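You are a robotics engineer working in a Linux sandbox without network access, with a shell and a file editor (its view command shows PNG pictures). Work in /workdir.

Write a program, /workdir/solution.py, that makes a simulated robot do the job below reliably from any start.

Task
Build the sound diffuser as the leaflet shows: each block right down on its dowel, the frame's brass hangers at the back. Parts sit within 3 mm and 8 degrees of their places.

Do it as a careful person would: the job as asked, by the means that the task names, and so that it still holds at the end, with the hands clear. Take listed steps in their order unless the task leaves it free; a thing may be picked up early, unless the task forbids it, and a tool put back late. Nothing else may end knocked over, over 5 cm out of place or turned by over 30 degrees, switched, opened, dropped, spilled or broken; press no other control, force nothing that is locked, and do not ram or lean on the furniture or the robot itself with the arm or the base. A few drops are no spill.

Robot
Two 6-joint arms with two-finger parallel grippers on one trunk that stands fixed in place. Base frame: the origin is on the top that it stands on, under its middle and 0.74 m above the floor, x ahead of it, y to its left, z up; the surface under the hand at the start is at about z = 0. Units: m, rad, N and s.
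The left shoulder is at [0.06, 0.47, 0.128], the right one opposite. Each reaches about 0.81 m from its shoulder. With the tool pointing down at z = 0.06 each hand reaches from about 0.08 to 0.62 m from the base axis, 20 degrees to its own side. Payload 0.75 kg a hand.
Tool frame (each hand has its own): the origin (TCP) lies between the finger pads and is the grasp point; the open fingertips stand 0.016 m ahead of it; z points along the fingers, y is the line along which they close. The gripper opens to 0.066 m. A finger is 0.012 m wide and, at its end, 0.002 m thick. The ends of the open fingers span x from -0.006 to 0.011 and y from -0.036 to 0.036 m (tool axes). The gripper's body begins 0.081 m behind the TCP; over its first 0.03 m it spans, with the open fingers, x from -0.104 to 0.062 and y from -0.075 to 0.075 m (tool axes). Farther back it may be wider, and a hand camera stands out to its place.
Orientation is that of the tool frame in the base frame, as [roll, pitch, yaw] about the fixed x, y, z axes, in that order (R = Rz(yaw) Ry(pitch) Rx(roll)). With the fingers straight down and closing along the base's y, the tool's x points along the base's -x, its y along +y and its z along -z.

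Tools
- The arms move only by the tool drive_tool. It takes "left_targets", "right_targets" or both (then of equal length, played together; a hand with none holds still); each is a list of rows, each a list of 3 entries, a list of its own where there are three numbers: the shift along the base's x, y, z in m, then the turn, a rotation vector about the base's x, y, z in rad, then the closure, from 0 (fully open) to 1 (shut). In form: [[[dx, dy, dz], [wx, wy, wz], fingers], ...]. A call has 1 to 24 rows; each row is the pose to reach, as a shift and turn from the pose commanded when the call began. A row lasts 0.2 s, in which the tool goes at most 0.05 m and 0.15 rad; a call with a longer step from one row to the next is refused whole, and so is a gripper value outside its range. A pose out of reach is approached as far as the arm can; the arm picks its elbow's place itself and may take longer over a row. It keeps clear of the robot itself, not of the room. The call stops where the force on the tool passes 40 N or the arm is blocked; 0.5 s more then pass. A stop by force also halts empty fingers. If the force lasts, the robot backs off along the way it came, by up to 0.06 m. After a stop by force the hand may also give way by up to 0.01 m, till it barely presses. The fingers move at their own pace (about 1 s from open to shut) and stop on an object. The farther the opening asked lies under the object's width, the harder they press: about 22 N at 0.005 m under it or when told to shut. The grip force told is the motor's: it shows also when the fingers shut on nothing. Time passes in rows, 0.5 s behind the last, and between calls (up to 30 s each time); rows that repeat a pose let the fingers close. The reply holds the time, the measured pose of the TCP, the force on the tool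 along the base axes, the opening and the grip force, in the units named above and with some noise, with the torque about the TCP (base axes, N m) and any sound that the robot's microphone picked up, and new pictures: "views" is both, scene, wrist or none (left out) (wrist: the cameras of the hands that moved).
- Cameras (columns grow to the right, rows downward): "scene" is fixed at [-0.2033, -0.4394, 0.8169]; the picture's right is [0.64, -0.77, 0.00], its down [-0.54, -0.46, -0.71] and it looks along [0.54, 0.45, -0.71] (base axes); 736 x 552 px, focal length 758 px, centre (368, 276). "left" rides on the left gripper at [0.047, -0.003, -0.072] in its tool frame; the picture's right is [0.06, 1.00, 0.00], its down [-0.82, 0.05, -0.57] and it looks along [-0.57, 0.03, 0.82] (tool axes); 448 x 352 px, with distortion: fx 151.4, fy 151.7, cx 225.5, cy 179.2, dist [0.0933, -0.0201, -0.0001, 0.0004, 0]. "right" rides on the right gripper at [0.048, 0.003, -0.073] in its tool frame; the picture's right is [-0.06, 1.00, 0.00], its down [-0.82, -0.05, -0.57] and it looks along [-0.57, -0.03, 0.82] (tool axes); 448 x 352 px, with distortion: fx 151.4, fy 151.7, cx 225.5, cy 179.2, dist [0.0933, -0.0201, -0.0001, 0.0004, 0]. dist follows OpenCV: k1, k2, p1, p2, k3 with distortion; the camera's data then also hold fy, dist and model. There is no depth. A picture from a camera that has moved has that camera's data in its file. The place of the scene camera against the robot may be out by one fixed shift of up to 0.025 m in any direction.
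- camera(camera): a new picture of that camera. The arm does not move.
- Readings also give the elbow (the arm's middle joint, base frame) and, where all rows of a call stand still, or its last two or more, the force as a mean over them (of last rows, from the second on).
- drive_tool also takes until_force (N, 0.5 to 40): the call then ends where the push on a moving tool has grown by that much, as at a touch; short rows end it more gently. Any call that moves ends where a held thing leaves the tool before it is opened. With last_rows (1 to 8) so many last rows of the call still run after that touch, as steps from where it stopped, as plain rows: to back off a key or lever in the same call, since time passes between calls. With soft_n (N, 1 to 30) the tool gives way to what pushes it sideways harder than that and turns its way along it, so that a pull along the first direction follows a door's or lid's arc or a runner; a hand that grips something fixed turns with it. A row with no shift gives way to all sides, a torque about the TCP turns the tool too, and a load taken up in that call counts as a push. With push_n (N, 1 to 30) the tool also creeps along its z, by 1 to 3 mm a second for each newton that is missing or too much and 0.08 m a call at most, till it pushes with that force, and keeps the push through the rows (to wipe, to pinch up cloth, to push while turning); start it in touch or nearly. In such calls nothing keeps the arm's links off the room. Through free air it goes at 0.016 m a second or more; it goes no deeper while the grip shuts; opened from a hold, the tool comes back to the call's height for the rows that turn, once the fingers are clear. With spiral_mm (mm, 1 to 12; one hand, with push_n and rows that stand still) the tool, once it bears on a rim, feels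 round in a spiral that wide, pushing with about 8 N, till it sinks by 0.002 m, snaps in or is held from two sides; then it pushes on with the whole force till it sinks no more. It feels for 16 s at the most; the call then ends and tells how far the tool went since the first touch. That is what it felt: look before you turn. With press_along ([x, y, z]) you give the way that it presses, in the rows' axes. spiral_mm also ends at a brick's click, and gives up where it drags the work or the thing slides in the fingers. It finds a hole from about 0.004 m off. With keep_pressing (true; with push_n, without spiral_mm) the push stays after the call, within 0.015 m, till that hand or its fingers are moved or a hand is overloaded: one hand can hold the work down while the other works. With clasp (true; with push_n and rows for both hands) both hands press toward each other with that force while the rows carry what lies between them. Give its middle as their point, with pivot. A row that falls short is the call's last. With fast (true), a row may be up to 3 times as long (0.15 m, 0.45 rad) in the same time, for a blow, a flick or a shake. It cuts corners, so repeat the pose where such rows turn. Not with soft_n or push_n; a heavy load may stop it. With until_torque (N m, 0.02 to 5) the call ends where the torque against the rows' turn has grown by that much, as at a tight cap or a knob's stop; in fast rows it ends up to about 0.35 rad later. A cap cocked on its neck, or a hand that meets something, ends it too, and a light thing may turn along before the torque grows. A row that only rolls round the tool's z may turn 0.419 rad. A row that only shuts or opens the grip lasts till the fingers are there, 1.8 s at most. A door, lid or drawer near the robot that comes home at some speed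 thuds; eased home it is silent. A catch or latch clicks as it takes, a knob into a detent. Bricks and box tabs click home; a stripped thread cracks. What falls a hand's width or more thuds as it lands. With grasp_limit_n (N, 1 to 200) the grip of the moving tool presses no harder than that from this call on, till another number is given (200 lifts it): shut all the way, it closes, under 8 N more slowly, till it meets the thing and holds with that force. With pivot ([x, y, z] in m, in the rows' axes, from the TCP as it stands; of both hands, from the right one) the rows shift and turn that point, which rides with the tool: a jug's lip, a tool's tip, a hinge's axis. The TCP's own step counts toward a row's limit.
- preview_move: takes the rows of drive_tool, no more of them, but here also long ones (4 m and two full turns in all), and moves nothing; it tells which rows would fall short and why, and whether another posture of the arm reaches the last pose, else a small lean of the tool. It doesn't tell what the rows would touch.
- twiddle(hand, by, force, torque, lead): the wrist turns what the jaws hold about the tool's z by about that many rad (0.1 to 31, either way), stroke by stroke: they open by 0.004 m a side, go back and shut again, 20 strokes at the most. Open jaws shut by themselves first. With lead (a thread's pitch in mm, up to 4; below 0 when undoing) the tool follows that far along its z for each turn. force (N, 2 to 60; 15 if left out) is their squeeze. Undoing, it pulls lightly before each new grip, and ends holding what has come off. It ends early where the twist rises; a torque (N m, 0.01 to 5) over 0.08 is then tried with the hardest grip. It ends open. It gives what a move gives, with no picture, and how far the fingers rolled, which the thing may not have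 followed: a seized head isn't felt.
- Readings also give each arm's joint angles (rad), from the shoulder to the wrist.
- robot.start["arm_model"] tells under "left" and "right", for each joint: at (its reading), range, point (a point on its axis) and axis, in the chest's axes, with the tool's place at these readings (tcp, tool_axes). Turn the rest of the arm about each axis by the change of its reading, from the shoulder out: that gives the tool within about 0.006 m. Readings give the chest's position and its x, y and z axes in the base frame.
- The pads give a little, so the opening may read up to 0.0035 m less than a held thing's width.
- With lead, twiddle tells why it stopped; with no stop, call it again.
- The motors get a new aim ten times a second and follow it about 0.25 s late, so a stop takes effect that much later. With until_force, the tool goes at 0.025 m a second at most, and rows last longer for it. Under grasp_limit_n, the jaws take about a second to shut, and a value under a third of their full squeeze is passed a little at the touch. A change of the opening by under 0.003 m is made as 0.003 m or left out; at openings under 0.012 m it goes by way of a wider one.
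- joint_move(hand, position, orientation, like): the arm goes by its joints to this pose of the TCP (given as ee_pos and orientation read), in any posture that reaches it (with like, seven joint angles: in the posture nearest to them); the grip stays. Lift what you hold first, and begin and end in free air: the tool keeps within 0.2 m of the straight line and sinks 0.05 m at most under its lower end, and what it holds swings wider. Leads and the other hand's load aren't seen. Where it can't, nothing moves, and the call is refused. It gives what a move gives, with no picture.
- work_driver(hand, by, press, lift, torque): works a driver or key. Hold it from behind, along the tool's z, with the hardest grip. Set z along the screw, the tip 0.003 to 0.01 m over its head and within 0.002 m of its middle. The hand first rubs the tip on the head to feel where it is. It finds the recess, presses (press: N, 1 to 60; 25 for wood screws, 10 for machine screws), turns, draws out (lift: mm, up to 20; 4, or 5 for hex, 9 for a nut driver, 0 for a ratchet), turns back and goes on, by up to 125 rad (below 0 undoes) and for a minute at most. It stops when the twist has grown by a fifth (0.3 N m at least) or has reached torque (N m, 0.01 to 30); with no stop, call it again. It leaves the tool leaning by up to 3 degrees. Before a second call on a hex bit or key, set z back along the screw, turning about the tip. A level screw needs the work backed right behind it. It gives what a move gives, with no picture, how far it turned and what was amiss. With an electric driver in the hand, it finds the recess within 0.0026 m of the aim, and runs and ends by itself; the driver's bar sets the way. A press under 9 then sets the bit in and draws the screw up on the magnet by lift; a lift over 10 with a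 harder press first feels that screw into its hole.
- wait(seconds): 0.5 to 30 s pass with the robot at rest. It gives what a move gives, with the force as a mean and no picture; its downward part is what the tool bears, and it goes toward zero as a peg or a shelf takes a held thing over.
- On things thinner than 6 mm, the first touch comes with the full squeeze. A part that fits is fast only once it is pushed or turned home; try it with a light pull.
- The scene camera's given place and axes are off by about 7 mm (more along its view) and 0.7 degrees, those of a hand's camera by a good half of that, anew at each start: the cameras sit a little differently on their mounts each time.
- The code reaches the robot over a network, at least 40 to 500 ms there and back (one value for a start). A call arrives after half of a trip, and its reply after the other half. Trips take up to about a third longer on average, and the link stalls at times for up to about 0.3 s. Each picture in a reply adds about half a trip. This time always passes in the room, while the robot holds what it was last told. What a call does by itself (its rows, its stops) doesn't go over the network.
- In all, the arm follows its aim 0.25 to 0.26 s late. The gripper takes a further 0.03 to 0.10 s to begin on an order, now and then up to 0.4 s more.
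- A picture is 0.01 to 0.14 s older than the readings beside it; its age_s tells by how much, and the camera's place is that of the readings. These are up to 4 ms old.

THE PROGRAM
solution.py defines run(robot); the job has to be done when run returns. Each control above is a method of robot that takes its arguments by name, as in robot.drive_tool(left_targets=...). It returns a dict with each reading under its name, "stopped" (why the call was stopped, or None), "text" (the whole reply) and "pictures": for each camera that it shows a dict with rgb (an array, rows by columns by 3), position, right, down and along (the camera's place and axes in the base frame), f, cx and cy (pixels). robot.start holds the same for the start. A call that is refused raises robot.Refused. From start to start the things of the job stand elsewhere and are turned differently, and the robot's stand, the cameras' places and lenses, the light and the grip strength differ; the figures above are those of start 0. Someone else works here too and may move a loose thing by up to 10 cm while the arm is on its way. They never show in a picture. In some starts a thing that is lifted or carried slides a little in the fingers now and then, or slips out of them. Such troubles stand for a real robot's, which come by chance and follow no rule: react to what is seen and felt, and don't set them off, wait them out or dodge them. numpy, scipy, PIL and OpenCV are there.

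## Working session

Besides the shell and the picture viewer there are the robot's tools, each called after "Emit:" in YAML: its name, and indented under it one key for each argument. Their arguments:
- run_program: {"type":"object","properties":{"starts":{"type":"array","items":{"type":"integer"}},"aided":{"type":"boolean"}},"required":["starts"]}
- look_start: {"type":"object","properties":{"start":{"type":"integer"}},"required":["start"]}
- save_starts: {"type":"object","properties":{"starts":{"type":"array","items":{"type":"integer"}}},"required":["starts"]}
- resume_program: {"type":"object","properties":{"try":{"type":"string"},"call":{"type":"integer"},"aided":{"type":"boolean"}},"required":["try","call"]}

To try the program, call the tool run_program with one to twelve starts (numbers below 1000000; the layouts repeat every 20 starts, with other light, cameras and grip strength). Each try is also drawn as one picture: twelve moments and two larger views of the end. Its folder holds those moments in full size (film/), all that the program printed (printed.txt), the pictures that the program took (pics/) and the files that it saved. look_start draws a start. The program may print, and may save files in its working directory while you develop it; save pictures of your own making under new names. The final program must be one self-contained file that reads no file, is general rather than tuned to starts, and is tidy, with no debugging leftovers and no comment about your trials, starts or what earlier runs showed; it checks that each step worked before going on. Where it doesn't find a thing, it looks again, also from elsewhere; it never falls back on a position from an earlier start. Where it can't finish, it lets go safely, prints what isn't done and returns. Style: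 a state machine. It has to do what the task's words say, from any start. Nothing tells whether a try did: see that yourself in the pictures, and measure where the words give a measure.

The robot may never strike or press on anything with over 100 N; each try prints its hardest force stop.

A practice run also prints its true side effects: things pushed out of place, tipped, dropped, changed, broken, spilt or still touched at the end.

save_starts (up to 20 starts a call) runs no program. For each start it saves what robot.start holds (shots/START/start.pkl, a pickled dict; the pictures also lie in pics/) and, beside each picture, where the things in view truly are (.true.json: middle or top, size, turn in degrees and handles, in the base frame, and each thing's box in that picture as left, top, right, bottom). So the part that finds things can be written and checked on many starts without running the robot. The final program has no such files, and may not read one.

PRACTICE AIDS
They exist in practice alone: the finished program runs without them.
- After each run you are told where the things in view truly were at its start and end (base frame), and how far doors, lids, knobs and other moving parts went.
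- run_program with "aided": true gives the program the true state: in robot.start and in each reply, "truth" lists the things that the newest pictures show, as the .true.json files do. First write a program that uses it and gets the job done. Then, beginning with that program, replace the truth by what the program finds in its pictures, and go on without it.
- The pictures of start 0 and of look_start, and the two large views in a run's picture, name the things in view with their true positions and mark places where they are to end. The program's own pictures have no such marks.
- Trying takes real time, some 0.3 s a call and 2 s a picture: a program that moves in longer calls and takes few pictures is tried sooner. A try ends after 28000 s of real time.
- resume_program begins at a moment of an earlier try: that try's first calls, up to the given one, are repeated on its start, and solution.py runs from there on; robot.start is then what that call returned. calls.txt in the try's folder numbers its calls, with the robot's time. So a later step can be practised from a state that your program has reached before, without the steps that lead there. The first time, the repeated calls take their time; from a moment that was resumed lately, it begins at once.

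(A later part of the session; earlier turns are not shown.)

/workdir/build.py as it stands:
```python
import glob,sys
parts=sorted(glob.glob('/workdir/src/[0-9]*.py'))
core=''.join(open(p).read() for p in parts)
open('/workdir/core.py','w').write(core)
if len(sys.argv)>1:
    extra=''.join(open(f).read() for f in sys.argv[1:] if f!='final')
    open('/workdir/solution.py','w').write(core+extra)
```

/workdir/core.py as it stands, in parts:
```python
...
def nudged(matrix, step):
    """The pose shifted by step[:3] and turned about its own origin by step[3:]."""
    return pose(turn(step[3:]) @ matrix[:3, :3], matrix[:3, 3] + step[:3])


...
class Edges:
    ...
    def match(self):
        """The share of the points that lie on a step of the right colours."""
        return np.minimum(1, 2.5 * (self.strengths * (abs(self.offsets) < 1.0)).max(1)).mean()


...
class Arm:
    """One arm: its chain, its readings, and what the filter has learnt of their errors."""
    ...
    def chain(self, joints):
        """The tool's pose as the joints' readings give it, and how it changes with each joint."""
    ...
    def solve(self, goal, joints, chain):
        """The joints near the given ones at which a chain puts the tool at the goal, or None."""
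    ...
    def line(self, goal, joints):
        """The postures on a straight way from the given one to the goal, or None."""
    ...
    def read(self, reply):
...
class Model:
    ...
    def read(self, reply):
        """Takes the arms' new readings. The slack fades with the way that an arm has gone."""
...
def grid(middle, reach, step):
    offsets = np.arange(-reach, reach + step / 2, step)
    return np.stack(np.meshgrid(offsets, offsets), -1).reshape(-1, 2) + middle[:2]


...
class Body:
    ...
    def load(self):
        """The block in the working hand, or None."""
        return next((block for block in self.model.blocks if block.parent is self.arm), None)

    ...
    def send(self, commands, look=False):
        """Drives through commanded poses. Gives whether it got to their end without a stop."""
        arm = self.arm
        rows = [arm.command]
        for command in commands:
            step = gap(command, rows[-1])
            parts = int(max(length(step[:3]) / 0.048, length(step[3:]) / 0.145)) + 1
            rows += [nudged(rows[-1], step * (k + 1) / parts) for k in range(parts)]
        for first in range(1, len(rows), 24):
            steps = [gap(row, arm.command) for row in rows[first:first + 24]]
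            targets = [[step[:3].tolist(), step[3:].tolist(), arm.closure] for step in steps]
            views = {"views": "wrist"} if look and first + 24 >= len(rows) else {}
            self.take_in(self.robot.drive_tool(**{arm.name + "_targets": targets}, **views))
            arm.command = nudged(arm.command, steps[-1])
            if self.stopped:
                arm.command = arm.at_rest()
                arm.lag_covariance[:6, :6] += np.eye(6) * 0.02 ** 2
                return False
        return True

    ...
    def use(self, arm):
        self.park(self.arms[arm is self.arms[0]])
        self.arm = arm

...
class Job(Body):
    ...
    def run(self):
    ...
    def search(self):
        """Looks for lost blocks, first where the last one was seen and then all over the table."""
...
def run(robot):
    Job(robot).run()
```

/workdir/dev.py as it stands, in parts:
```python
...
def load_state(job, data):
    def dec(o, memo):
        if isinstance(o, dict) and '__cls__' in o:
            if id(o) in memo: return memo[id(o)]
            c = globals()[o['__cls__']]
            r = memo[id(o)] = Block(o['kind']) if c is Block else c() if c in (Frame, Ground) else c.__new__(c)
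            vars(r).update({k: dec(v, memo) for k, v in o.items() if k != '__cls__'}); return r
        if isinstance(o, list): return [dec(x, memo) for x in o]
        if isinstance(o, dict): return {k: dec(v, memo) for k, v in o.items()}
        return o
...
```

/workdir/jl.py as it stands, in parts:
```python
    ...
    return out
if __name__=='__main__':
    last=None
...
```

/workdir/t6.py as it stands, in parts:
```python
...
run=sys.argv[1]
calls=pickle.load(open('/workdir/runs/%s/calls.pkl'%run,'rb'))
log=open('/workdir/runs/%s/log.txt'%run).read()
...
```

View /workdir/v/a.jpg

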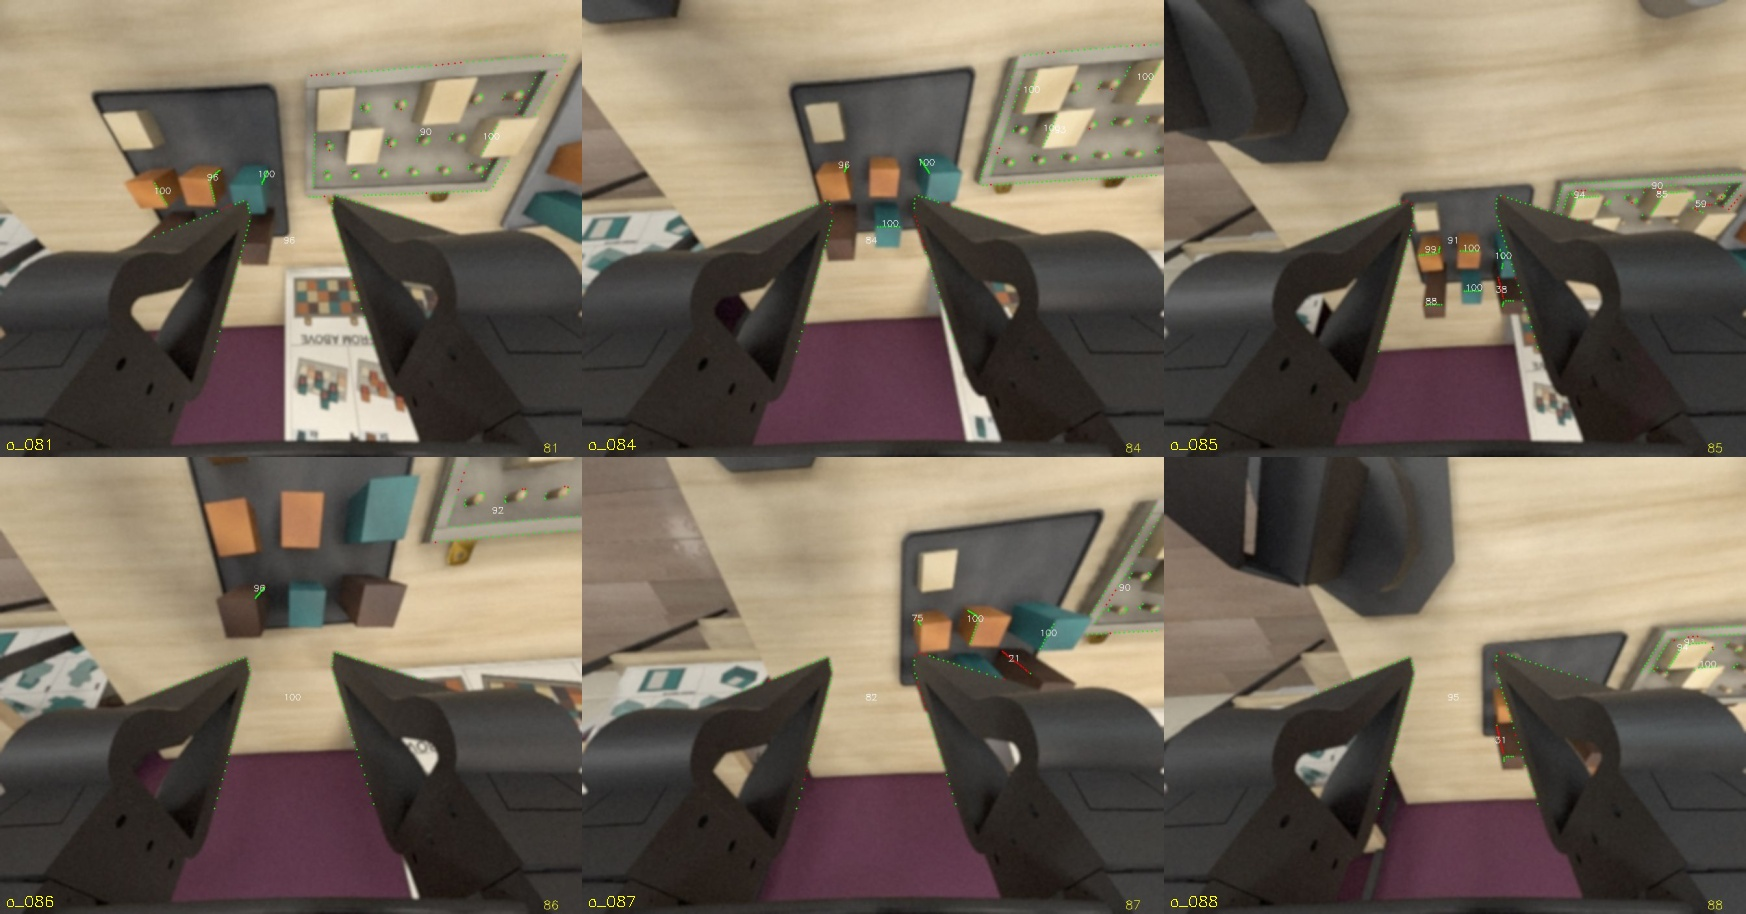

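```bash
cd /workdir; python3 - <<'E'
s=open('dev.py').read()
s=s.replace("for k, v in o.items() if k != '__cls__'})","for k, v in o.items() if k != '__cls__' and (k != 'boxes' or c is Fixture)})")
open('dev.py','w').write(s)
E
echo "RESUME='/workdir/runs/010_start0/ck_063_choose.pkl'; PATIENCE=3" > cfg.py; python3 build.py dev.py cfg.py
```

```text
(no output)
```

Emit:
resume_program:
  try: "010_start0"
  call: 63
  aided: true

```text
start 0: the program ran to its end; ended at 865 s after 368 calls; force stops 0; side effects: none; picture: runs/013_start0/film.png
truly, at the start (base frame, m): diffuser frame middle [0.303, 0.054, 0.016], turned -92.0 degrees; extra long block middle [0.388, 0.423, 0.057], turned -83.0 degrees; extra long block middle [0.399, -0.151, 0.057], turned -95.0 degrees; extra long block middle [0.395, 0.354, 0.057], turned -81.0 degrees; long block middle [0.402, -0.22, 0.044], turned -95.0 degrees; long block middle [0.401, 0.283, 0.044], turned -89.0 degrees; extra long block middle [0.401, -0.288, 0.057], turned -92.0 degrees; medium block middle [0.318, 0.414, 0.032], turned -87.0 degrees; long block middle [0.331, -0.15, 0.044], turned -93.0 degrees; long block middle [0.324, 0.343, 0.044], turned -90.0 degrees; medium block middle [0.329, -0.222, 0.032], turned -95.0 degrees; medium block middle [0.333, 0.274, 0.032], turned -80.0 degrees; medium block middle [0.33, -0.29, 0.032], turned -87.0 degrees; medium block middle [0.246, 0.405, 0.032], turned -88.0 degrees; short block middle [0.261, -0.15, 0.019], turned -91.0 degrees; short block middle [0.253, 0.337, 0.019], turned -80.0 degrees
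truly, at the end (base frame, m): diffuser frame middle [0.303, 0.054, 0.016], turned -92.0 degrees; extra long block middle [0.332, 0.152, 0.068], turned -92.0 degrees; extra long block middle [0.328, -0.005, 0.068], turned -92.0 degrees; extra long block middle [0.253, 0.115, 0.068], turned -92.0 degrees; long block middle [0.25, 0.036, 0.055], turned -93.0 degrees; long block middle [0.33, 0.074, 0.055], turned -92.0 degrees; extra long block middle [0.291, 0.074, 0.068], turned -2.0 degrees; medium block middle [0.332, 0.112, 0.043], turned 178.0 degrees; long block middle [0.287, -0.043, 0.055], turned -92.0 degrees; long block middle [0.292, 0.114, 0.055], turned -92.0 degrees; medium block middle [0.326, -0.045, 0.043], turned -92.0 degrees; medium block middle [0.289, 0.035, 0.043], turned 179.0 degrees; medium block middle [0.249, -0.003, 0.043], turned -1.0 degrees; medium block middle [0.254, 0.154, 0.043], turned -92.0 degrees; short block middle [0.248, -0.042, 0.03], turned -1.0 degrees; short block middle [0.293, 0.153, 0.03], turned 178.0 degrees
Setback: no arm gets a short block to its dowel
Setback: the block does not go down
seated 18 calls 368
```

```bash
cd /workdir; cat > brief.py <<'E'
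import sys,re
for d in sys.argv[1:]:
    print(d); t=open(d+'/log.txt').read()
    for part in t.split('== choose ')[1:]:
        L=part.split('\n'); o=L[0].split(' real')[0].replace('call ','c').replace(' t ',' t')
        for l in L[1:]:
            if l.startswith('   plan'): o+=' '+re.sub(r'\s+',' ',l[8:]).replace('right','R').replace('left','L').replace('extra long','X').replace('medium','M').replace('long','L').replace('short','S')
            if 'SETBACK' in l or 'STOPPED' in l or 'SOUND' in l or 'Error' in l: o+=' !!'+l.strip()[:90]
            if 'SEATED' in l: o+=' '+l[l.index('['):]
        Fs=[max(abs(float(x)) for x in re.search(r' F \[([^\]]*)\]',l).group(1).split()) for l in L if ' F [' in l]
        ms=[int(x) for l in L if 'WATCH' in l for x in re.findall(r'\*[smlxSMLX](\d+)',l)]
        print(' ',o,'n',len(Fs),'Fmax',max(Fs or [0]),'min*',min(ms or [0]))
    print(' ',[l for l in t.split('\n') if l.startswith('==')][-1])
E
python3 brief.py runs/013_start0
```

```text
runs/013_start0
  c63 t142 !!SETBACK choose no arm gets a short block to its dowel n 22 Fmax 7.0 min* 81
  c86 t244 R S [ 258. -288. 6.] -> (0, 3) lean 15 tip 16.0 !!SETBACK insert the block does not go down [0.3 0.8 0.1|0.8 -0.4 0.3] n 54 Fmax 9.3 min* 73
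  c142 t339 R M [ 329. -220. 4.] -> (0, 5) lean 8 tip 27.0 [0.4 0.6 0.3|0.8 -0.3 -0.2] n 15 Fmax 8.0 min* 86
  c159 t371 R M [ 330. -289. 4.] -> (2, 4) lean 15 tip 16.0 [0.3 0.7 0.6|0.7 -0.4 0.4] n 11 Fmax 10.5 min* 90
  c172 t398 L M [241. 408. 3.] -> (2, 0) lean 15 tip 27.0 [0.3 0.6 0.0|-0.1 -0.3 -1.1] n 14 Fmax 7.6 min* 90
  c188 t429 L M [314. 417. 3.] -> (0, 1) lean 15 tip 27.0 [0.6 -0.2 0.1|-0.2 -0.1 -0.2] n 12 Fmax 13.7 min* 71
  c202 t458 L M [329. 277. 3.] -> (1, 3) lean 15 tip 16.0 [-0.1 -0.1 -0.0|-0.0 -0.0 -0.3] n 15 Fmax 9.0 min* 80
  c219 t492 L L [320. 346. 3.] -> (1, 1) lean 15 tip 27.0 [0.3 0.2 -0.2|-0.1 -0.0 -0.5] n 19 Fmax 8.1 min* 90
  c240 t528 L L [398. 286. 3.] -> (0, 2) lean 0 tip 27.0 [-0.1 -0.0 -0.2|-0.1 -0.1 0.2] n 16 Fmax 7.6 min* 76
  c258 t563 R L [ 331. -147. 3.] -> (1, 5) lean 15 tip 27.0 [-0.3 0.0 -0.3|0.0 0.8 0.0] n 14 Fmax 6.7 min* 88
  c274 t595 R L [ 403. -217. 3.] -> (2, 3) lean 15 tip 16.0 [0.4 0.8 0.3|0.7 -0.3 0.3] n 19 Fmax 8.3 min* 91
  c295 t634 R X [ 400. -148. 3.] -> (0, 4) lean 22 tip 27.0 [0.4 1.3 0.1|0.7 -0.0 -0.1] n 41 Fmax 7.2 min* 79
  c338 t704 R X [ 402. -286. 4.] -> (1, 2) lean 30 tip 16.0 [0.2 0.4 0.1|0.2 -0.0 0.6] n 40 Fmax 9.3 min* 90
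  c380 t775 L X [384. 427. 3.] -> (0, 0) lean 15 tip 27.0 [0.9 0.4 -0.4|-0.0 -0.5 -0.4] n 23 Fmax 11.2 min* 90
  c405 t819 L X [391. 358. 3.] -> (2, 1) lean 15 tip 27.0 [0.4 0.1 0.3|-0.1 -0.5 -0.6] n 23 Fmax 11.9 min* 93
  c430 t862 n 1 Fmax 4.0 min* 0
  == finish call 430 t 862 real 1074 cpu 98
```

View /workdir/runs/013_start0/film.png

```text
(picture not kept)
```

```bash
cd /workdir; cat > ins.py <<'E'
import sys,re
t=open(sys.argv[1]+'/log.txt').read().split('\n'); a,b=int(sys.argv[2]),int(sys.argv[3]); on=False; o=''
for l in t:
    m=re.match(r'\s+(\d+) t',l)
    if m: on=a<=int(m.group(1))<=b
    if not on: continue
    if m: o+='\n'+m.group(1)+' '+l[l.index('err'):].replace('  ',' ').replace(' op 37.4','')
    elif 'misfit' in l: o+=' mis '+l.split('misfit ')[1].replace(' aim []','')
    elif 'WATCH' in l: o+=' W'+l.split('cam ')[1].split('|')[0]+']'+(' h'+l.split('held ')[1] if 'held' in l else '')
    elif l.startswith('==') or 'SETB' in l: o+='\n'+l[:30]
print(o)
E
python3 ins.py runs/013_start0 92 112; python3 ins.py runs/013_start0 301 336
```

```text
92 err [1.5 -0.0 2.4|0.2 -0.4 -0.1] F [ 0.6 0. -3.6] W[-0.1 0.2 0.4] h[0.2 -0.1 0.1|0.2 1.5 -0.4]
== bring call 92 t 254 real 14
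93 err [3.3 -0.3 -12.1|-0.3 0.1 -0.2] F [-4.1 -6.6 -0.6] W[1.8 -0.5 -0.0] h[0.1 0.1 0.1|0.1 0.3 0.2]
== insert call 93 t 258 real 1
94 err [-0.5 -0.8 -4.8|-0.5 0.2 -0.2] F [ 4.4 7.6 -0.5] W[0.3 -0.2 -0.0] h[0.0 -0.0 -0.0|0.0 0.1 0.1] mis [-0.5 -1.2 30.2|-0.5 0.3 -0.3] aim [[-1.5 -0. ]]
95 err [-0.6 -0.0 -1.4|-0.2 0.3 -0.0] F [-0.3 0.9 -2.9] mis [-0.8 -0.1 33.6|-0.2 0.3 -0.0] aim [[-1.5 -0. ]]
96 err [-0.8 -0.1 3.2|0.0 0.1 0.3] F [0.2 0. 1.6] C mis [-0.8 1.4 27.2|0.1 0.1 0.3]
97 err [-0.2 -0.3 -0.6|-0.1 0.2 0.0] F [ 0.4 0.7 -2.3] C
98 err [-0.8 0.1 -0.7|-0.2 -0.1 -0.2] F [-1.5 -2.7 -2.4] W[0.3 0.1 -0.2] h[-0.1 0.0 0.2|-0.0 -0.0 0.1] mis [-0.7 0.1 34.0|-0.1 0.0 -0.2] aim [[-1.5 -0. ]]
99 err [0.4 0.9 5.1|0.3 -0.3 -0.1] F [1. 1. 2.3] C mis [0.5 2.6 29.1|0.3 -0.3 -0.1]
100 err [-0.6 -0.6 -1.5|-0.2 0.3 0.1] F [ 0.5 0.5 -3.3] C
101 err [-1.4 -1.3 -0.1|-0.4 0.3 0.2] F [ 2.5 5.9 -0.4] W[-0.2 -0.2 0.2] h[0.0 0.0 -0.0|-0.0 0.0 0.0] mis [-1.6 -1.6 35.2|-0.4 0.3 0.2] aim [[-0.5 -0. ]]
102 err [0.1 -0.8 0.4|-0.0 0.2 -0.0] F [ 2.  3.6 -0.4] mis [-0.1 -0.8 35.4|-0.0 0.2 -0.0] aim [[-0.5 -0. ]]
103 err [0.4 0.5 4.8|0.3 -0.1 -0.1] F [1.6 1.1 1.7] C mis [0.5 1.2 28.8|0.3 -0.1 -0.1]
104 err [0.4 0.6 -0.5|-0.1 0.1 0.1] F [ 0.5 1.8 -3.2] C
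105 err [1.2 -0.5 0.9|0.3 -0.1 0.0] F [-2.8 -5.2 -1. ] W[0.3 -0.1 0.1] h[0.0 -0.0 -0.1|0.0 -0.1 -0.0] mis [1.2 -0.6 36.0|0.3 -0.1 -0.1] aim [[-2.5 -0. ]]
106 err [0.5 -0.5 2.7|-0.0 -0.2 -0.1] F [-3.8 -6.4 -1. ] mis [0.7 -0.5 37.7|-0.0 -0.2 -0.1] aim [[-2.5 -0. ]]
107 err [0.3 0.3 1.7|0.0 -0.1 -0.1] F [ 0.4 -0.9 1.4] C mis [0.3 2.8 25.7|0.0 -0.1 -0.1]
108 err [1.8 0.8 2.5|0.0 0.1 0.0] F [ 4.3 6.5 -0.2] C W[-0.0 -0.3 -0.0] h[-0.0 -0.0 0.0|0.1 0.1 -0.0] mis [2.1 0.9 23.5|-0.0 -0.0 0.0] aim [[0. 0.]]
109 err [-0.3 0.6 0.3|-0.2 0.1 -0.0] F [ 4.2 8.7 -0.7] C mis [-0.4 0.5 21.3|-0.2 0.1 -0.0] aim [[0. 0.]]
110 err [0.6 0.5 4.6|0.2 0.0 0.1] F [-0.3 -1.1 6.8] C mis [0.5 0.6 14.6|0.2 0.0 0.1]
111 err [-0.2 0.3 -0.9|-0.2 0.2 0.0] F [-0.3 1.3 -2.4] C
112 err [-0.7 0.7 0.8|-0.1 -0.1 0.3] F [ 4.6 7.1 -1.2] C W[-0.1 -0.2 -0.1] h[0.0 0.0 -0.1|-0.1 0.0 0.1] mis [-0.6 0.5 21.7|-0.2 -0.0 0.2] aim [[0. 0.]]

301 err [-0.1 0.1 0.5|-0.0 0.1 0.0] F [ 1.1 -0.3 -4.1] W[-0.1 0.1 0.3] h[-0.5 -0.3 0.1|0.3 -0.0 -0.0]
== bring call 301 t 644 real 6
302 err [0.5 2.5 -3.4|-0.1 0.2 0.1] F [-4. -4.8 -2.7] W[0.4 0.2 -0.8] h[0.1 0.1 -0.3|0.0 0.3 0.3]
== insert call 302 t 647 real 
303 err [0.6 0.2 -0.6|-0.2 0.0 0.1] F [4. 6.7 1.9] W[-0.0 0.3 0.1] h[-0.1 -0.0 -0.0|0.1 -0.0 0.0] mis [0.7 -0.1 84.5|-0.2 -0.0 0.0] aim [[-1.5 -0. ]]
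304 err [0.3 -0.5 -0.8|-0.3 -0.0 0.1] F [4.5 7.2 0.6] C mis [0.4 0.4 73.2|-0.3 -0.0 0.1]
305 err [-0.1 -1.0 1.8|-0.1 -0.1 -0.2] F [0.3 0.3 0.9] C W[0.3 0.3 -0.0] h[0.0 -0.1 0.1|0.1 0.0 0.0] mis [0.3 -1.7 61.5|-0.2 -0.1 -0.3] aim [[-1.5  1.5]]
306 err [1.4 0.3 2.4|0.0 -0.4 -0.1] F [-3.5 -4.9 -2.1] C mis [2.0 0.3 62.4|0.0 -0.4 -0.1] aim [[-1.5  1.5]]
307 err [0.7 -0.9 -1.0|-0.3 -0.2 -0.1] F [3.8 4.4 2.1] C mis [1.0 -1.4 59.0|-0.3 -0.2 -0.1] aim [[-1.5  1.5]]
308 err [0.5 -0.1 1.5|-0.1 -0.1 -0.1] F [-1.7 -2.5 -3.1] C mis [0.7 -0.2 61.5|-0.1 -0.1 -0.1] aim [[-1.5  1.5]]
309 err [0.1 -1.4 0.2|-0.1 -0.1 0.0] F [1. 1.7 1. ] C mis [1.8 -0.1 49.2|-0.1 -0.1 0.0]
310 err [-0.9 0.2 0.6|-0.0 -0.0 -0.1] F [1.4 3.6 1.3] C W[0.1 -0.1 0.0] h[-0.0 0.1 0.0|-0.1 -0.0 -0.1] mis [-0.9 0.3 35.6|-0.0 -0.0 0.1] aim [[1.2 1.2]]
311 err [-0.8 0.0 3.5|0.1 -0.2 0.0] F [0.2 1.7 1.3] C mis [0.7 -1.0 27.5|0.1 -0.2 0.0]
312 err [-0.3 -0.5 1.7|-0.0 -0.2 -0.4] F [ 2.6 2.3 -1.3] C
313 err [-1.3 -0.5 2.4|0.0 -0.2 -0.1] F [-3.4 -4.2 -2.6] C W[0.1 -0.0 0.1] h[-0.1 0.0 -0.0|0.0 -0.1 0.1] mis [-0.8 -0.5 37.5|0.1 -0.2 -0.3] aim [[1.2 1.2]]
314 err [-1.5 -0.3 3.4|0.1 -0.0 -0.2] F [0.2 1.2 1.4] C mis [-0.3 -1.4 27.4|0.1 -0.0 -0.2]
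315 err [0.2 -0.3 0.9|-0.1 -0.2 -0.2] F [ 1.  2.4 -2.6] C
316 err [-1.4 -0.0 1.8|-0.0 -0.1 -0.3] F [-2.5 -1.1 -0.9] C W[0.3 -0.1 -0.0] h[-0.7 0.0 0.4|-0.1 -0.7 -0.2] mis [-1.2 0.8 36.6|0.7 -0.2 -0.0] aim [[2.2 1.2]]
317 err [-0.9 -0.5 3.2|0.4 -0.2 -0.3] F [-3.5 -4.2 -0.9] C mis [-0.6 0.1 38.2|0.4 -0.2 -0.3] aim [[2.2 1.2]]
318 err [-1.2 0.2 3.5|0.4 -0.3 -0.1] F [0.8 2.3 2. ] C mis [0.4 -1.3 27.5|0.4 -0.3 -0.1]
319 err [-0.5 -0.9 1.8|-0.0 -0.2 -0.2] F [ 1.9 3.5 -1.9] C
320 err [-0.9 -1.2 2.2|0.1 -0.2 -0.1] F [-3.3 -4.2 -2.2] C W[-0.1 0.1 0.2] h[-0.8 0.1 0.3|-0.1 -0.6 -0.1] mis [-0.6 -0.0 37.4|0.7 -0.2 0.1] aim [[0.2 1.2]]
321 err [-1.3 -0.9 2.8|0.3 -0.3 -0.0] F [0.4 1.4 1.2] C mis [0.3 -0.7 26.8|0.3 -0.3 -0.1]
322 err [0.0 -0.3 2.5|0.3 -0.2 -0.4] F [-2.4 -2.8 -0.7] C W[0.2 -0.4 0.3] h[0.3 0.2 -0.2|-0.1 0.1 0.2] mis [0.2 -0.1 23.8|0.2 -0.1 -0.6] aim [[0. 0.]]
323 err [-0.8 -0.9 4.6|0.3 -0.2 0.1] F [0.2 0.8 3.3] C mis [-0.5 -0.4 14.6|0.3 -0.2 0.1]
324 err [-0.4 -0.4 -0.2|-0.3 -0.0 -0.5] F [-0.1 0.3 -3.5] C
325 err [-0.8 -0.6 1.5|-0.2 -0.1 -0.2] F [-4. -4.7 -2. ] C W[-0.3 -0.2 0.1] h[0.0 -0.0 0.0|0.0 0.0 -0.0] mis [-0.5 -0.9 22.6|-0.2 -0.1 -0.2] aim [[0. 0.]]
326 err [0.0 -0.8 0.7|-0.1 -0.1 -0.1] F [1.1 1.3 1.2] C mis [0.2 -1.0 21.7|-0.1 -0.1 -0.1] aim [[0. 0.]]
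327 err [-0.2 -0.6 4.2|0.3 -0.2 -0.2] F [0.3 0.2 2.6] C mis [0.2 -0.1 14.2|0.3 -0.2 -0.2]
328 err [-0.1 -0.7 1.1|-0.1 -0.1 -0.2] F [ 1.8 2.6 -2.6] C
329 err [-0.5 -0.5 2.7|0.1 -0.2 0.1] F [-3.7 -4.5 -2.6] C W[0.2 -0.5 -0.2] h[-0.3 0.0 0.1|-0.0 -0.2 -0.1] mis [-0.1 0.0 23.5|0.3 -0.3 0.3] aim [[1. 0.]]
330 err [-0.7 0.2 4.3|0.7 -0.1 -0.2] F [0.5 1.2 3.4] C mis [-0.6 0.4 14.3|0.7 -0.1 -0.2]
331 err [-0.1 -0.9 0.2|-0.1 -0.2 -0.4] F [ 0.1 0.3 -4.2] C
332 err [-0.1 -1.5 1.3|0.2 -0.3 -0.1] F [-3.5 -4.3 -1.6] C W[0.0 -0.3 0.2] h[0.3 0.0 -0.2|0.0 0.3 0.1] mis [0.5 -1.9 22.5|-0.1 -0.3 -0.3] aim [[-1.  0.]]
333 err [-0.0 -1.2 1.7|-0.3 -0.2 -0.2] F [-4. -4.7 -2.3] C mis [0.4 -1.6 22.7|-0.3 -0.2 -0.2] aim [[-1.  0.]]
334 err [0.1 -0.8 1.8|-0.2 -0.3 -0.1] F [1.4 0.4 0.1] C mis [0.6 -1.1 22.8|-0.2 -0.3 -0.1] aim [[-1.  0.]]
335 err [-0.3 -1.4 2.8|0.1 -0.4 -0.2] F [1.3 0.8 1.4] C mis [0.4 -0.1 12.8|0.1 -0.4 -0.2]
== press call 335 t 699 real 7
336 err [-0.7 -0.5 4.3|0.3 -0.3 -0.0] F [0.3 0.8 4.1] C W[0.3 -0.2 0.2] h[0.6 0.2 -0.4|-0.2 0.4 -0.1] mis [-0.1 -0.6 0.6|-0.1 -0.2 0.2]
== release call 336 t 701 real
```

```bash
cd /workdir; cat > lag.py <<'E'
import sys,pickle
from core import *
np.set_printoptions(suppress=True,linewidth=170,precision=1)
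def data(runs):
    calls=[]; 
    for r,n in runs:
        c=pickle.load(open('runs/%s/calls.pkl'%r,'rb'))
        if not calls: st=c[0]
        calls+=c[1:n]
    arms={h:Arm(h,st) for h in('left','right')}; out={h:[] for h in arms}
    qc={h:a.joints.copy() for h,a in arms.items()}
    for name,k,r in calls:
        h='left' if 'left_targets' in k else 'right'; a=arms[h]; q0=a.joints.copy(); qs=[qc[h]]
        for row in k[h+'_targets']:
            qs.append(a.solve(nudged(a.command,np.r_[row[0],row[1]]),qs[-1],a.chain))
            if qs[-1] is None: qs.pop()
        a.command=nudged(a.command,np.r_[row[0],row[1]]); a.read(r); qc[h]=qs[-1]; qs=np.array(qs)
        hd=np.zeros(6); run=np.zeros(6)
        for j in range(6):
            d=np.diff(qs[:,j]); nz=np.flatnonzero(abs(d)>3e-4)
            if len(nz):
                s=np.sign(d[nz[-1]]); i=nz[-1]
                while i>=0 and d[i]*s>-3e-4: run[j]+=d[i]; i-=1
        out[h].append(dict(e=qs[-1]-a.joints,dq=a.joints-q0,run=run,J=a.chain(a.joints)[1],q=a.joints.copy(),F=a.force,op=a.opening,T=np.array(r[h+'_torque']),n=len(qs)))
    return out
if __name__=='__main__':
    D=data([('010_start0',64),('013_start0',None)])
    import matplotlib; matplotlib.use('Agg'); import matplotlib.pyplot as P
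    f,ax=P.subplots(4,3,figsize=(16,12))
    for k,h in enumerate(D):
        for j in range(6):
            d=[x for x in D[h] if abs(x['F'][2])<5 and abs(x['dq'][j])>.003]
            e=np.array([x['e'][j] for x in d])*1e3; lv=np.array([x['J'][2,j] if j not in (0,5) else x['q'][j] for x in d]); s=np.sign([x['run'][j] for x in d]); big=np.array([abs(x['run'][j])>.06 for x in d])
            A=ax[2*k+j//3,j%3]
            for sg,c in((1,'r'),(-1,'b')):
                A.plot(lv[(s==sg)&big],e[(s==sg)&big],c+'o',ms=4); A.plot(lv[(s==sg)&~big],e[(s==sg)&~big],c+'x',ms=4)
            A.set_title(h+str(j)); A.grid()
    P.tight_layout(); P.savefig('v/a.png',dpi=90)
E
python3 lag.py
```

```text
Traceback (most recent call last):
  File "/workdir/lag.py", line 28, in <module>
    import matplotlib; matplotlib.use('Agg'); import matplotlib.pyplot as P
    ^^^^^^^^^^^^^^^^^
ModuleNotFoundError: No module named 'matplotlib'
```

View /workdir/v/a.png

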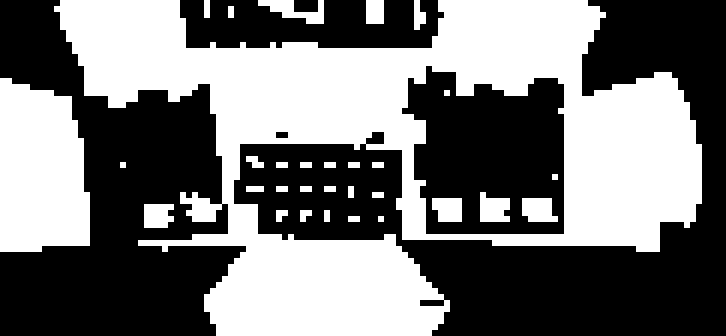

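```bash
cd /workdir; python3 - <<'E'
s=open('lag.py').read()
s=s[:s.index("    import matplotlib")]+'''    im=np.full((1200,1500,3),255,np.uint8)
    for k,h in enumerate(D):
        for j in range(6):
            d=[x for x in D[h] if abs(x['F'][2])<5 and abs(x['dq'][j])>.003]
            e=np.array([x['e'][j] for x in d])*1e3; lv=np.array([x['J'][2,j] if j not in (0,5) else x['q'][j] for x in d]); s=np.sign([x['run'][j] for x in d]); big=np.array([abs(x['run'][j])>.06 for x in d])
            X,Y=500*(j%3),300*(2*k+j//3); m=np.median(e); lo,hi=lv.min(),lv.max()
            for g in range(-60,61,10):
                y=int(Y+150-(g-m)*5)
                if Y<y<Y+300: cv2.line(im,(X+30,y),(X+490,y),(220,220,220)); cv2.putText(im,str(g),(X,y),0,.4,(0,0,0))
            for a,b,sg,bg in zip(lv,e,s,big): cv2.circle(im,(int(X+35+450*(a-lo)/(hi-lo)),int(Y+150-np.clip((b-m)*5,-145,145))),3,(0,0,255) if sg>0 else (255,0,0),-1 if bg else 1)
            cv2.putText(im,'%s %d  x %.2f..%.2f'%(h,j,lo,hi),(X+40,Y+15),0,.5,(0,0,0))
    cv2.imwrite('v/a.png',im)
'''
open('lag.py','w').write(s)
E
python3 lag.py
```

```text
(no output)
```

View /workdir/v/a.png

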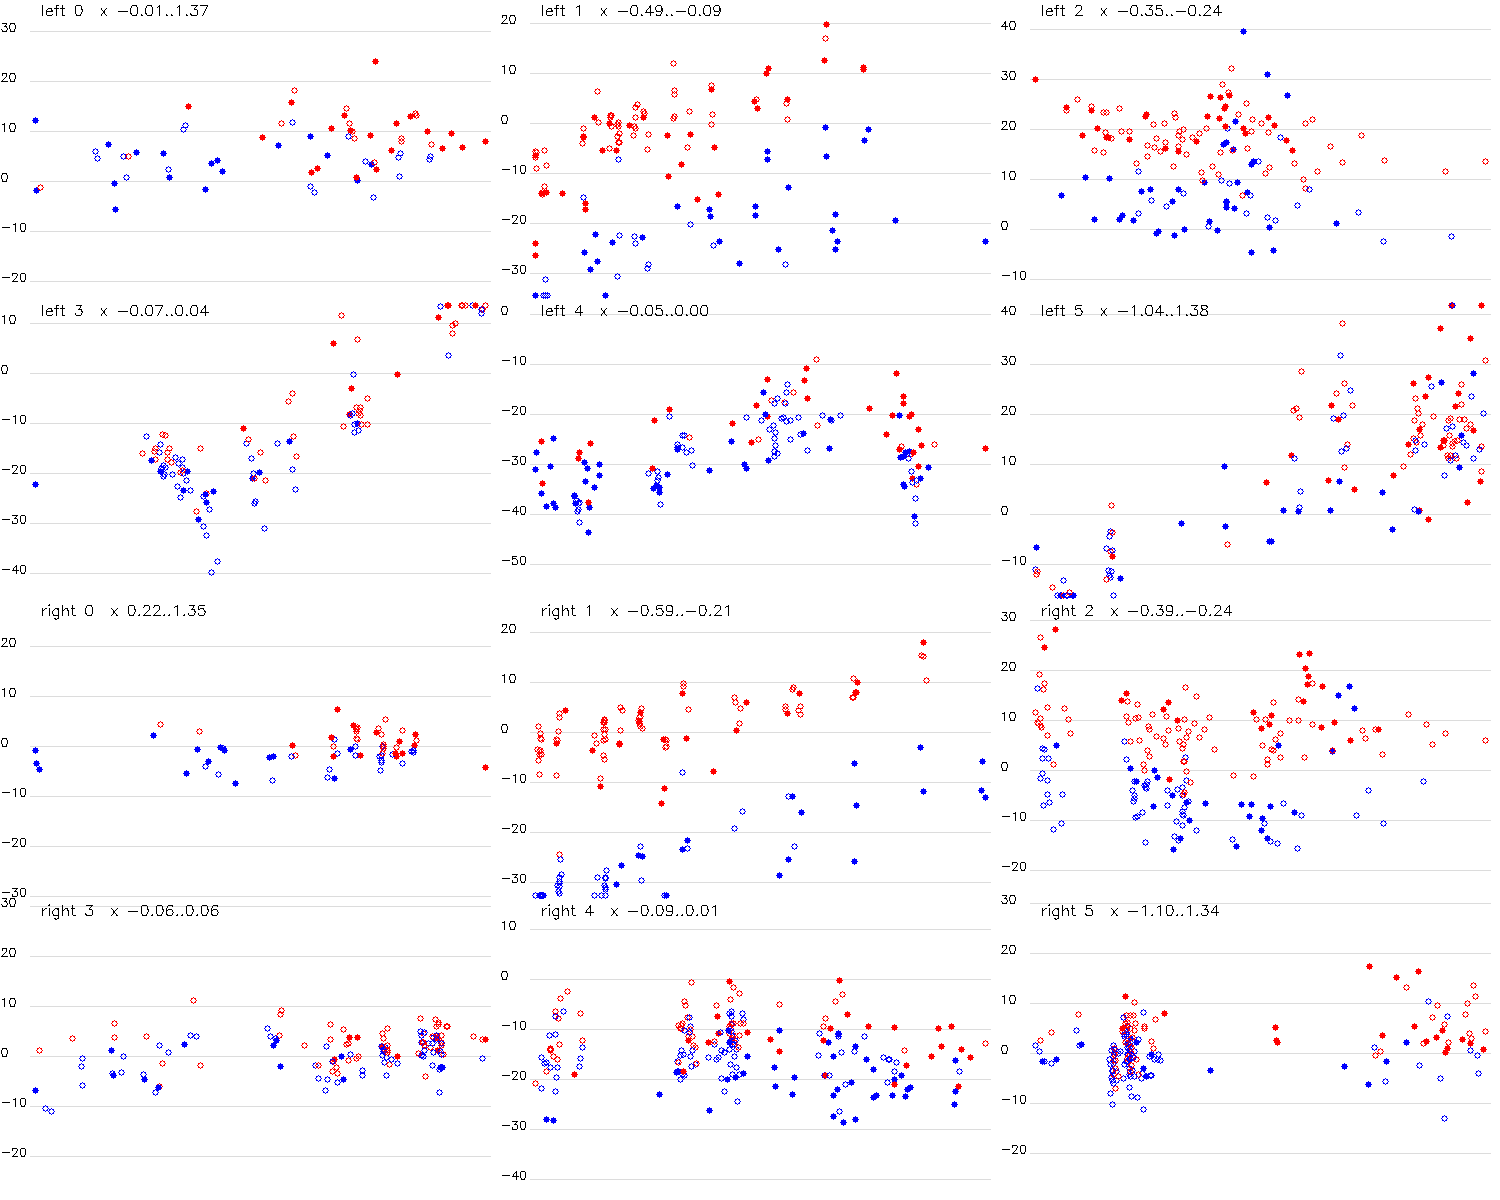

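```bash
cd /workdir; cat > lag2.py <<'E'
from lag import *
D=data([('010_start0',64),('013_start0',None)])
st=pickle.load(open('runs/010_start0/calls.pkl','rb'))[0]
for h in D:
    a=Arm(h,st); d=[x for x in D[h] if abs(x['F'][2])<4.6]
    def feats(x,use):
        J=x['J']; R=a.chain(x['q'])[0][:3,:3]; s=np.sign(x['run']); lv=J[2]; cols=[]
        if 'lag' in use: cols.append(np.eye(6))
        if 'play' in use: cols.append(np.diag(s))
        if 'sag' in use: cols.append(np.diag(lv)[:,[1,2,3,4]])
        if 'pl' in use: cols.append(np.diag(s*abs(lv))[:,[1,2]])
        if 'cart' in use: cols.append(np.linalg.inv(J)@np.block([[np.eye(3),np.zeros((3,3))],[np.zeros((3,3)),R]]))
        if 'cartb' in use: cols.append(np.linalg.inv(J)[:,3:])
        if 'held' in use: cols.append(np.diag(lv)[:,[1,2,4]]*(x['op']<.04))
        return np.hstack(cols)
    for use in ('lag play','lag play sag','lag play sag pl','lag play sag pl cart','play sag pl cart','lag play sag pl cart held','lag play sag pl cart cartb held'):
        A=[];b=[]
        for x in d:
            m=abs(x['dq'])>.003; A.append(feats(x,use.split())[m]); b.append(x['e'][m])
        A=np.vstack(A); b=np.concatenate(b); w=np.linalg.solve(A.T@A+1e-3*np.eye(A.shape[1]),A.T@b)
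        r=np.array([np.where(abs(x['dq'])>.003,x['e']-feats(x,use.split())@w,np.nan) for x in d])
        full=[(x['J']@np.nan_to_num(q))[:3] for x,q in zip(d,r)]
        print(h,use.ljust(34),np.sqrt(np.nanmean(r**2,0))*1e3,np.sqrt(np.mean(np.square(full),0))*1e3)
        if use in('lag play sag pl cart held',): print('    ',w*1e3)
E
python3 lag2.py
```

```text
left lag play                           [ 4.7  8.8  6.5 12.8  6.7 14.4] [1.4 1.4 2. ]
left lag play sag                       [ 4.7  6.6  6.4  7.6  6.3 14.4] [1.1 1.1 1.4]
left lag play sag pl                    [ 4.7  6.5  6.4  7.6  6.3 14.4] [1.1 1.1 1.4]
left lag play sag pl cart               [2.6 3.  3.7 3.1 3.5 4. ] [0.6 0.7 1.1]
left play sag pl cart                   [2.6 3.1 3.7 3.1 3.5 4. ] [0.6 0.7 1. ]
left lag play sag pl cart held          [2.6 3.  3.7 3.1 3.5 4. ] [0.6 0.7 1. ]
     [ -0.4   4.6   5.6   0.2   0.8  -1.5   2.4   2.9  -0.3   2.2   2.9   2.1  50.7  40.6  54.6   6.2  20.4  22.6  -0.6  -0.3  -5.7  -2.5 -11.1   2.2  -1.7   1.5  38.1]
left lag play sag pl cart cartb held    [2.6 3.  3.7 3.1 3.5 4. ] [0.6 0.7 1. ]
right lag play                           [2.4 8.  6.5 3.5 5.1 4.4] [0.7 0.9 2.8]
right lag play sag                       [2.4 5.2 6.5 3.3 5.  4.4] [0.7 0.9 1.9]
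right lag play sag pl                    [2.4 5.1 6.5 3.3 5.  4.4] [0.8 0.9 1.9]
right lag play sag pl cart               [1.8 3.8 4.2 2.8 4.  3.8] [0.6 0.6 1.7]
right play sag pl cart                   [1.9 3.8 4.5 2.8 4.1 3.8] [0.5 0.7 1.8]
right lag play sag pl cart held          [1.8 3.8 4.2 2.8 4.  3.8] [0.6 0.6 1.7]
     [  0.7   1.5 -20.4   0.    2.4   0.4   1.7   0.1  14.4   1.4   2.8   2.2  44.5 -39.1  52.7  73.2  26.8 -21.2   0.3  -0.1  -6.3  -0.5   4.3   2.8   1.4   2.8 -16.7]
right lag play sag pl cart cartb held    [1.8 3.8 4.2 2.8 4.  3.8] [0.6 0.6 1.7]
```

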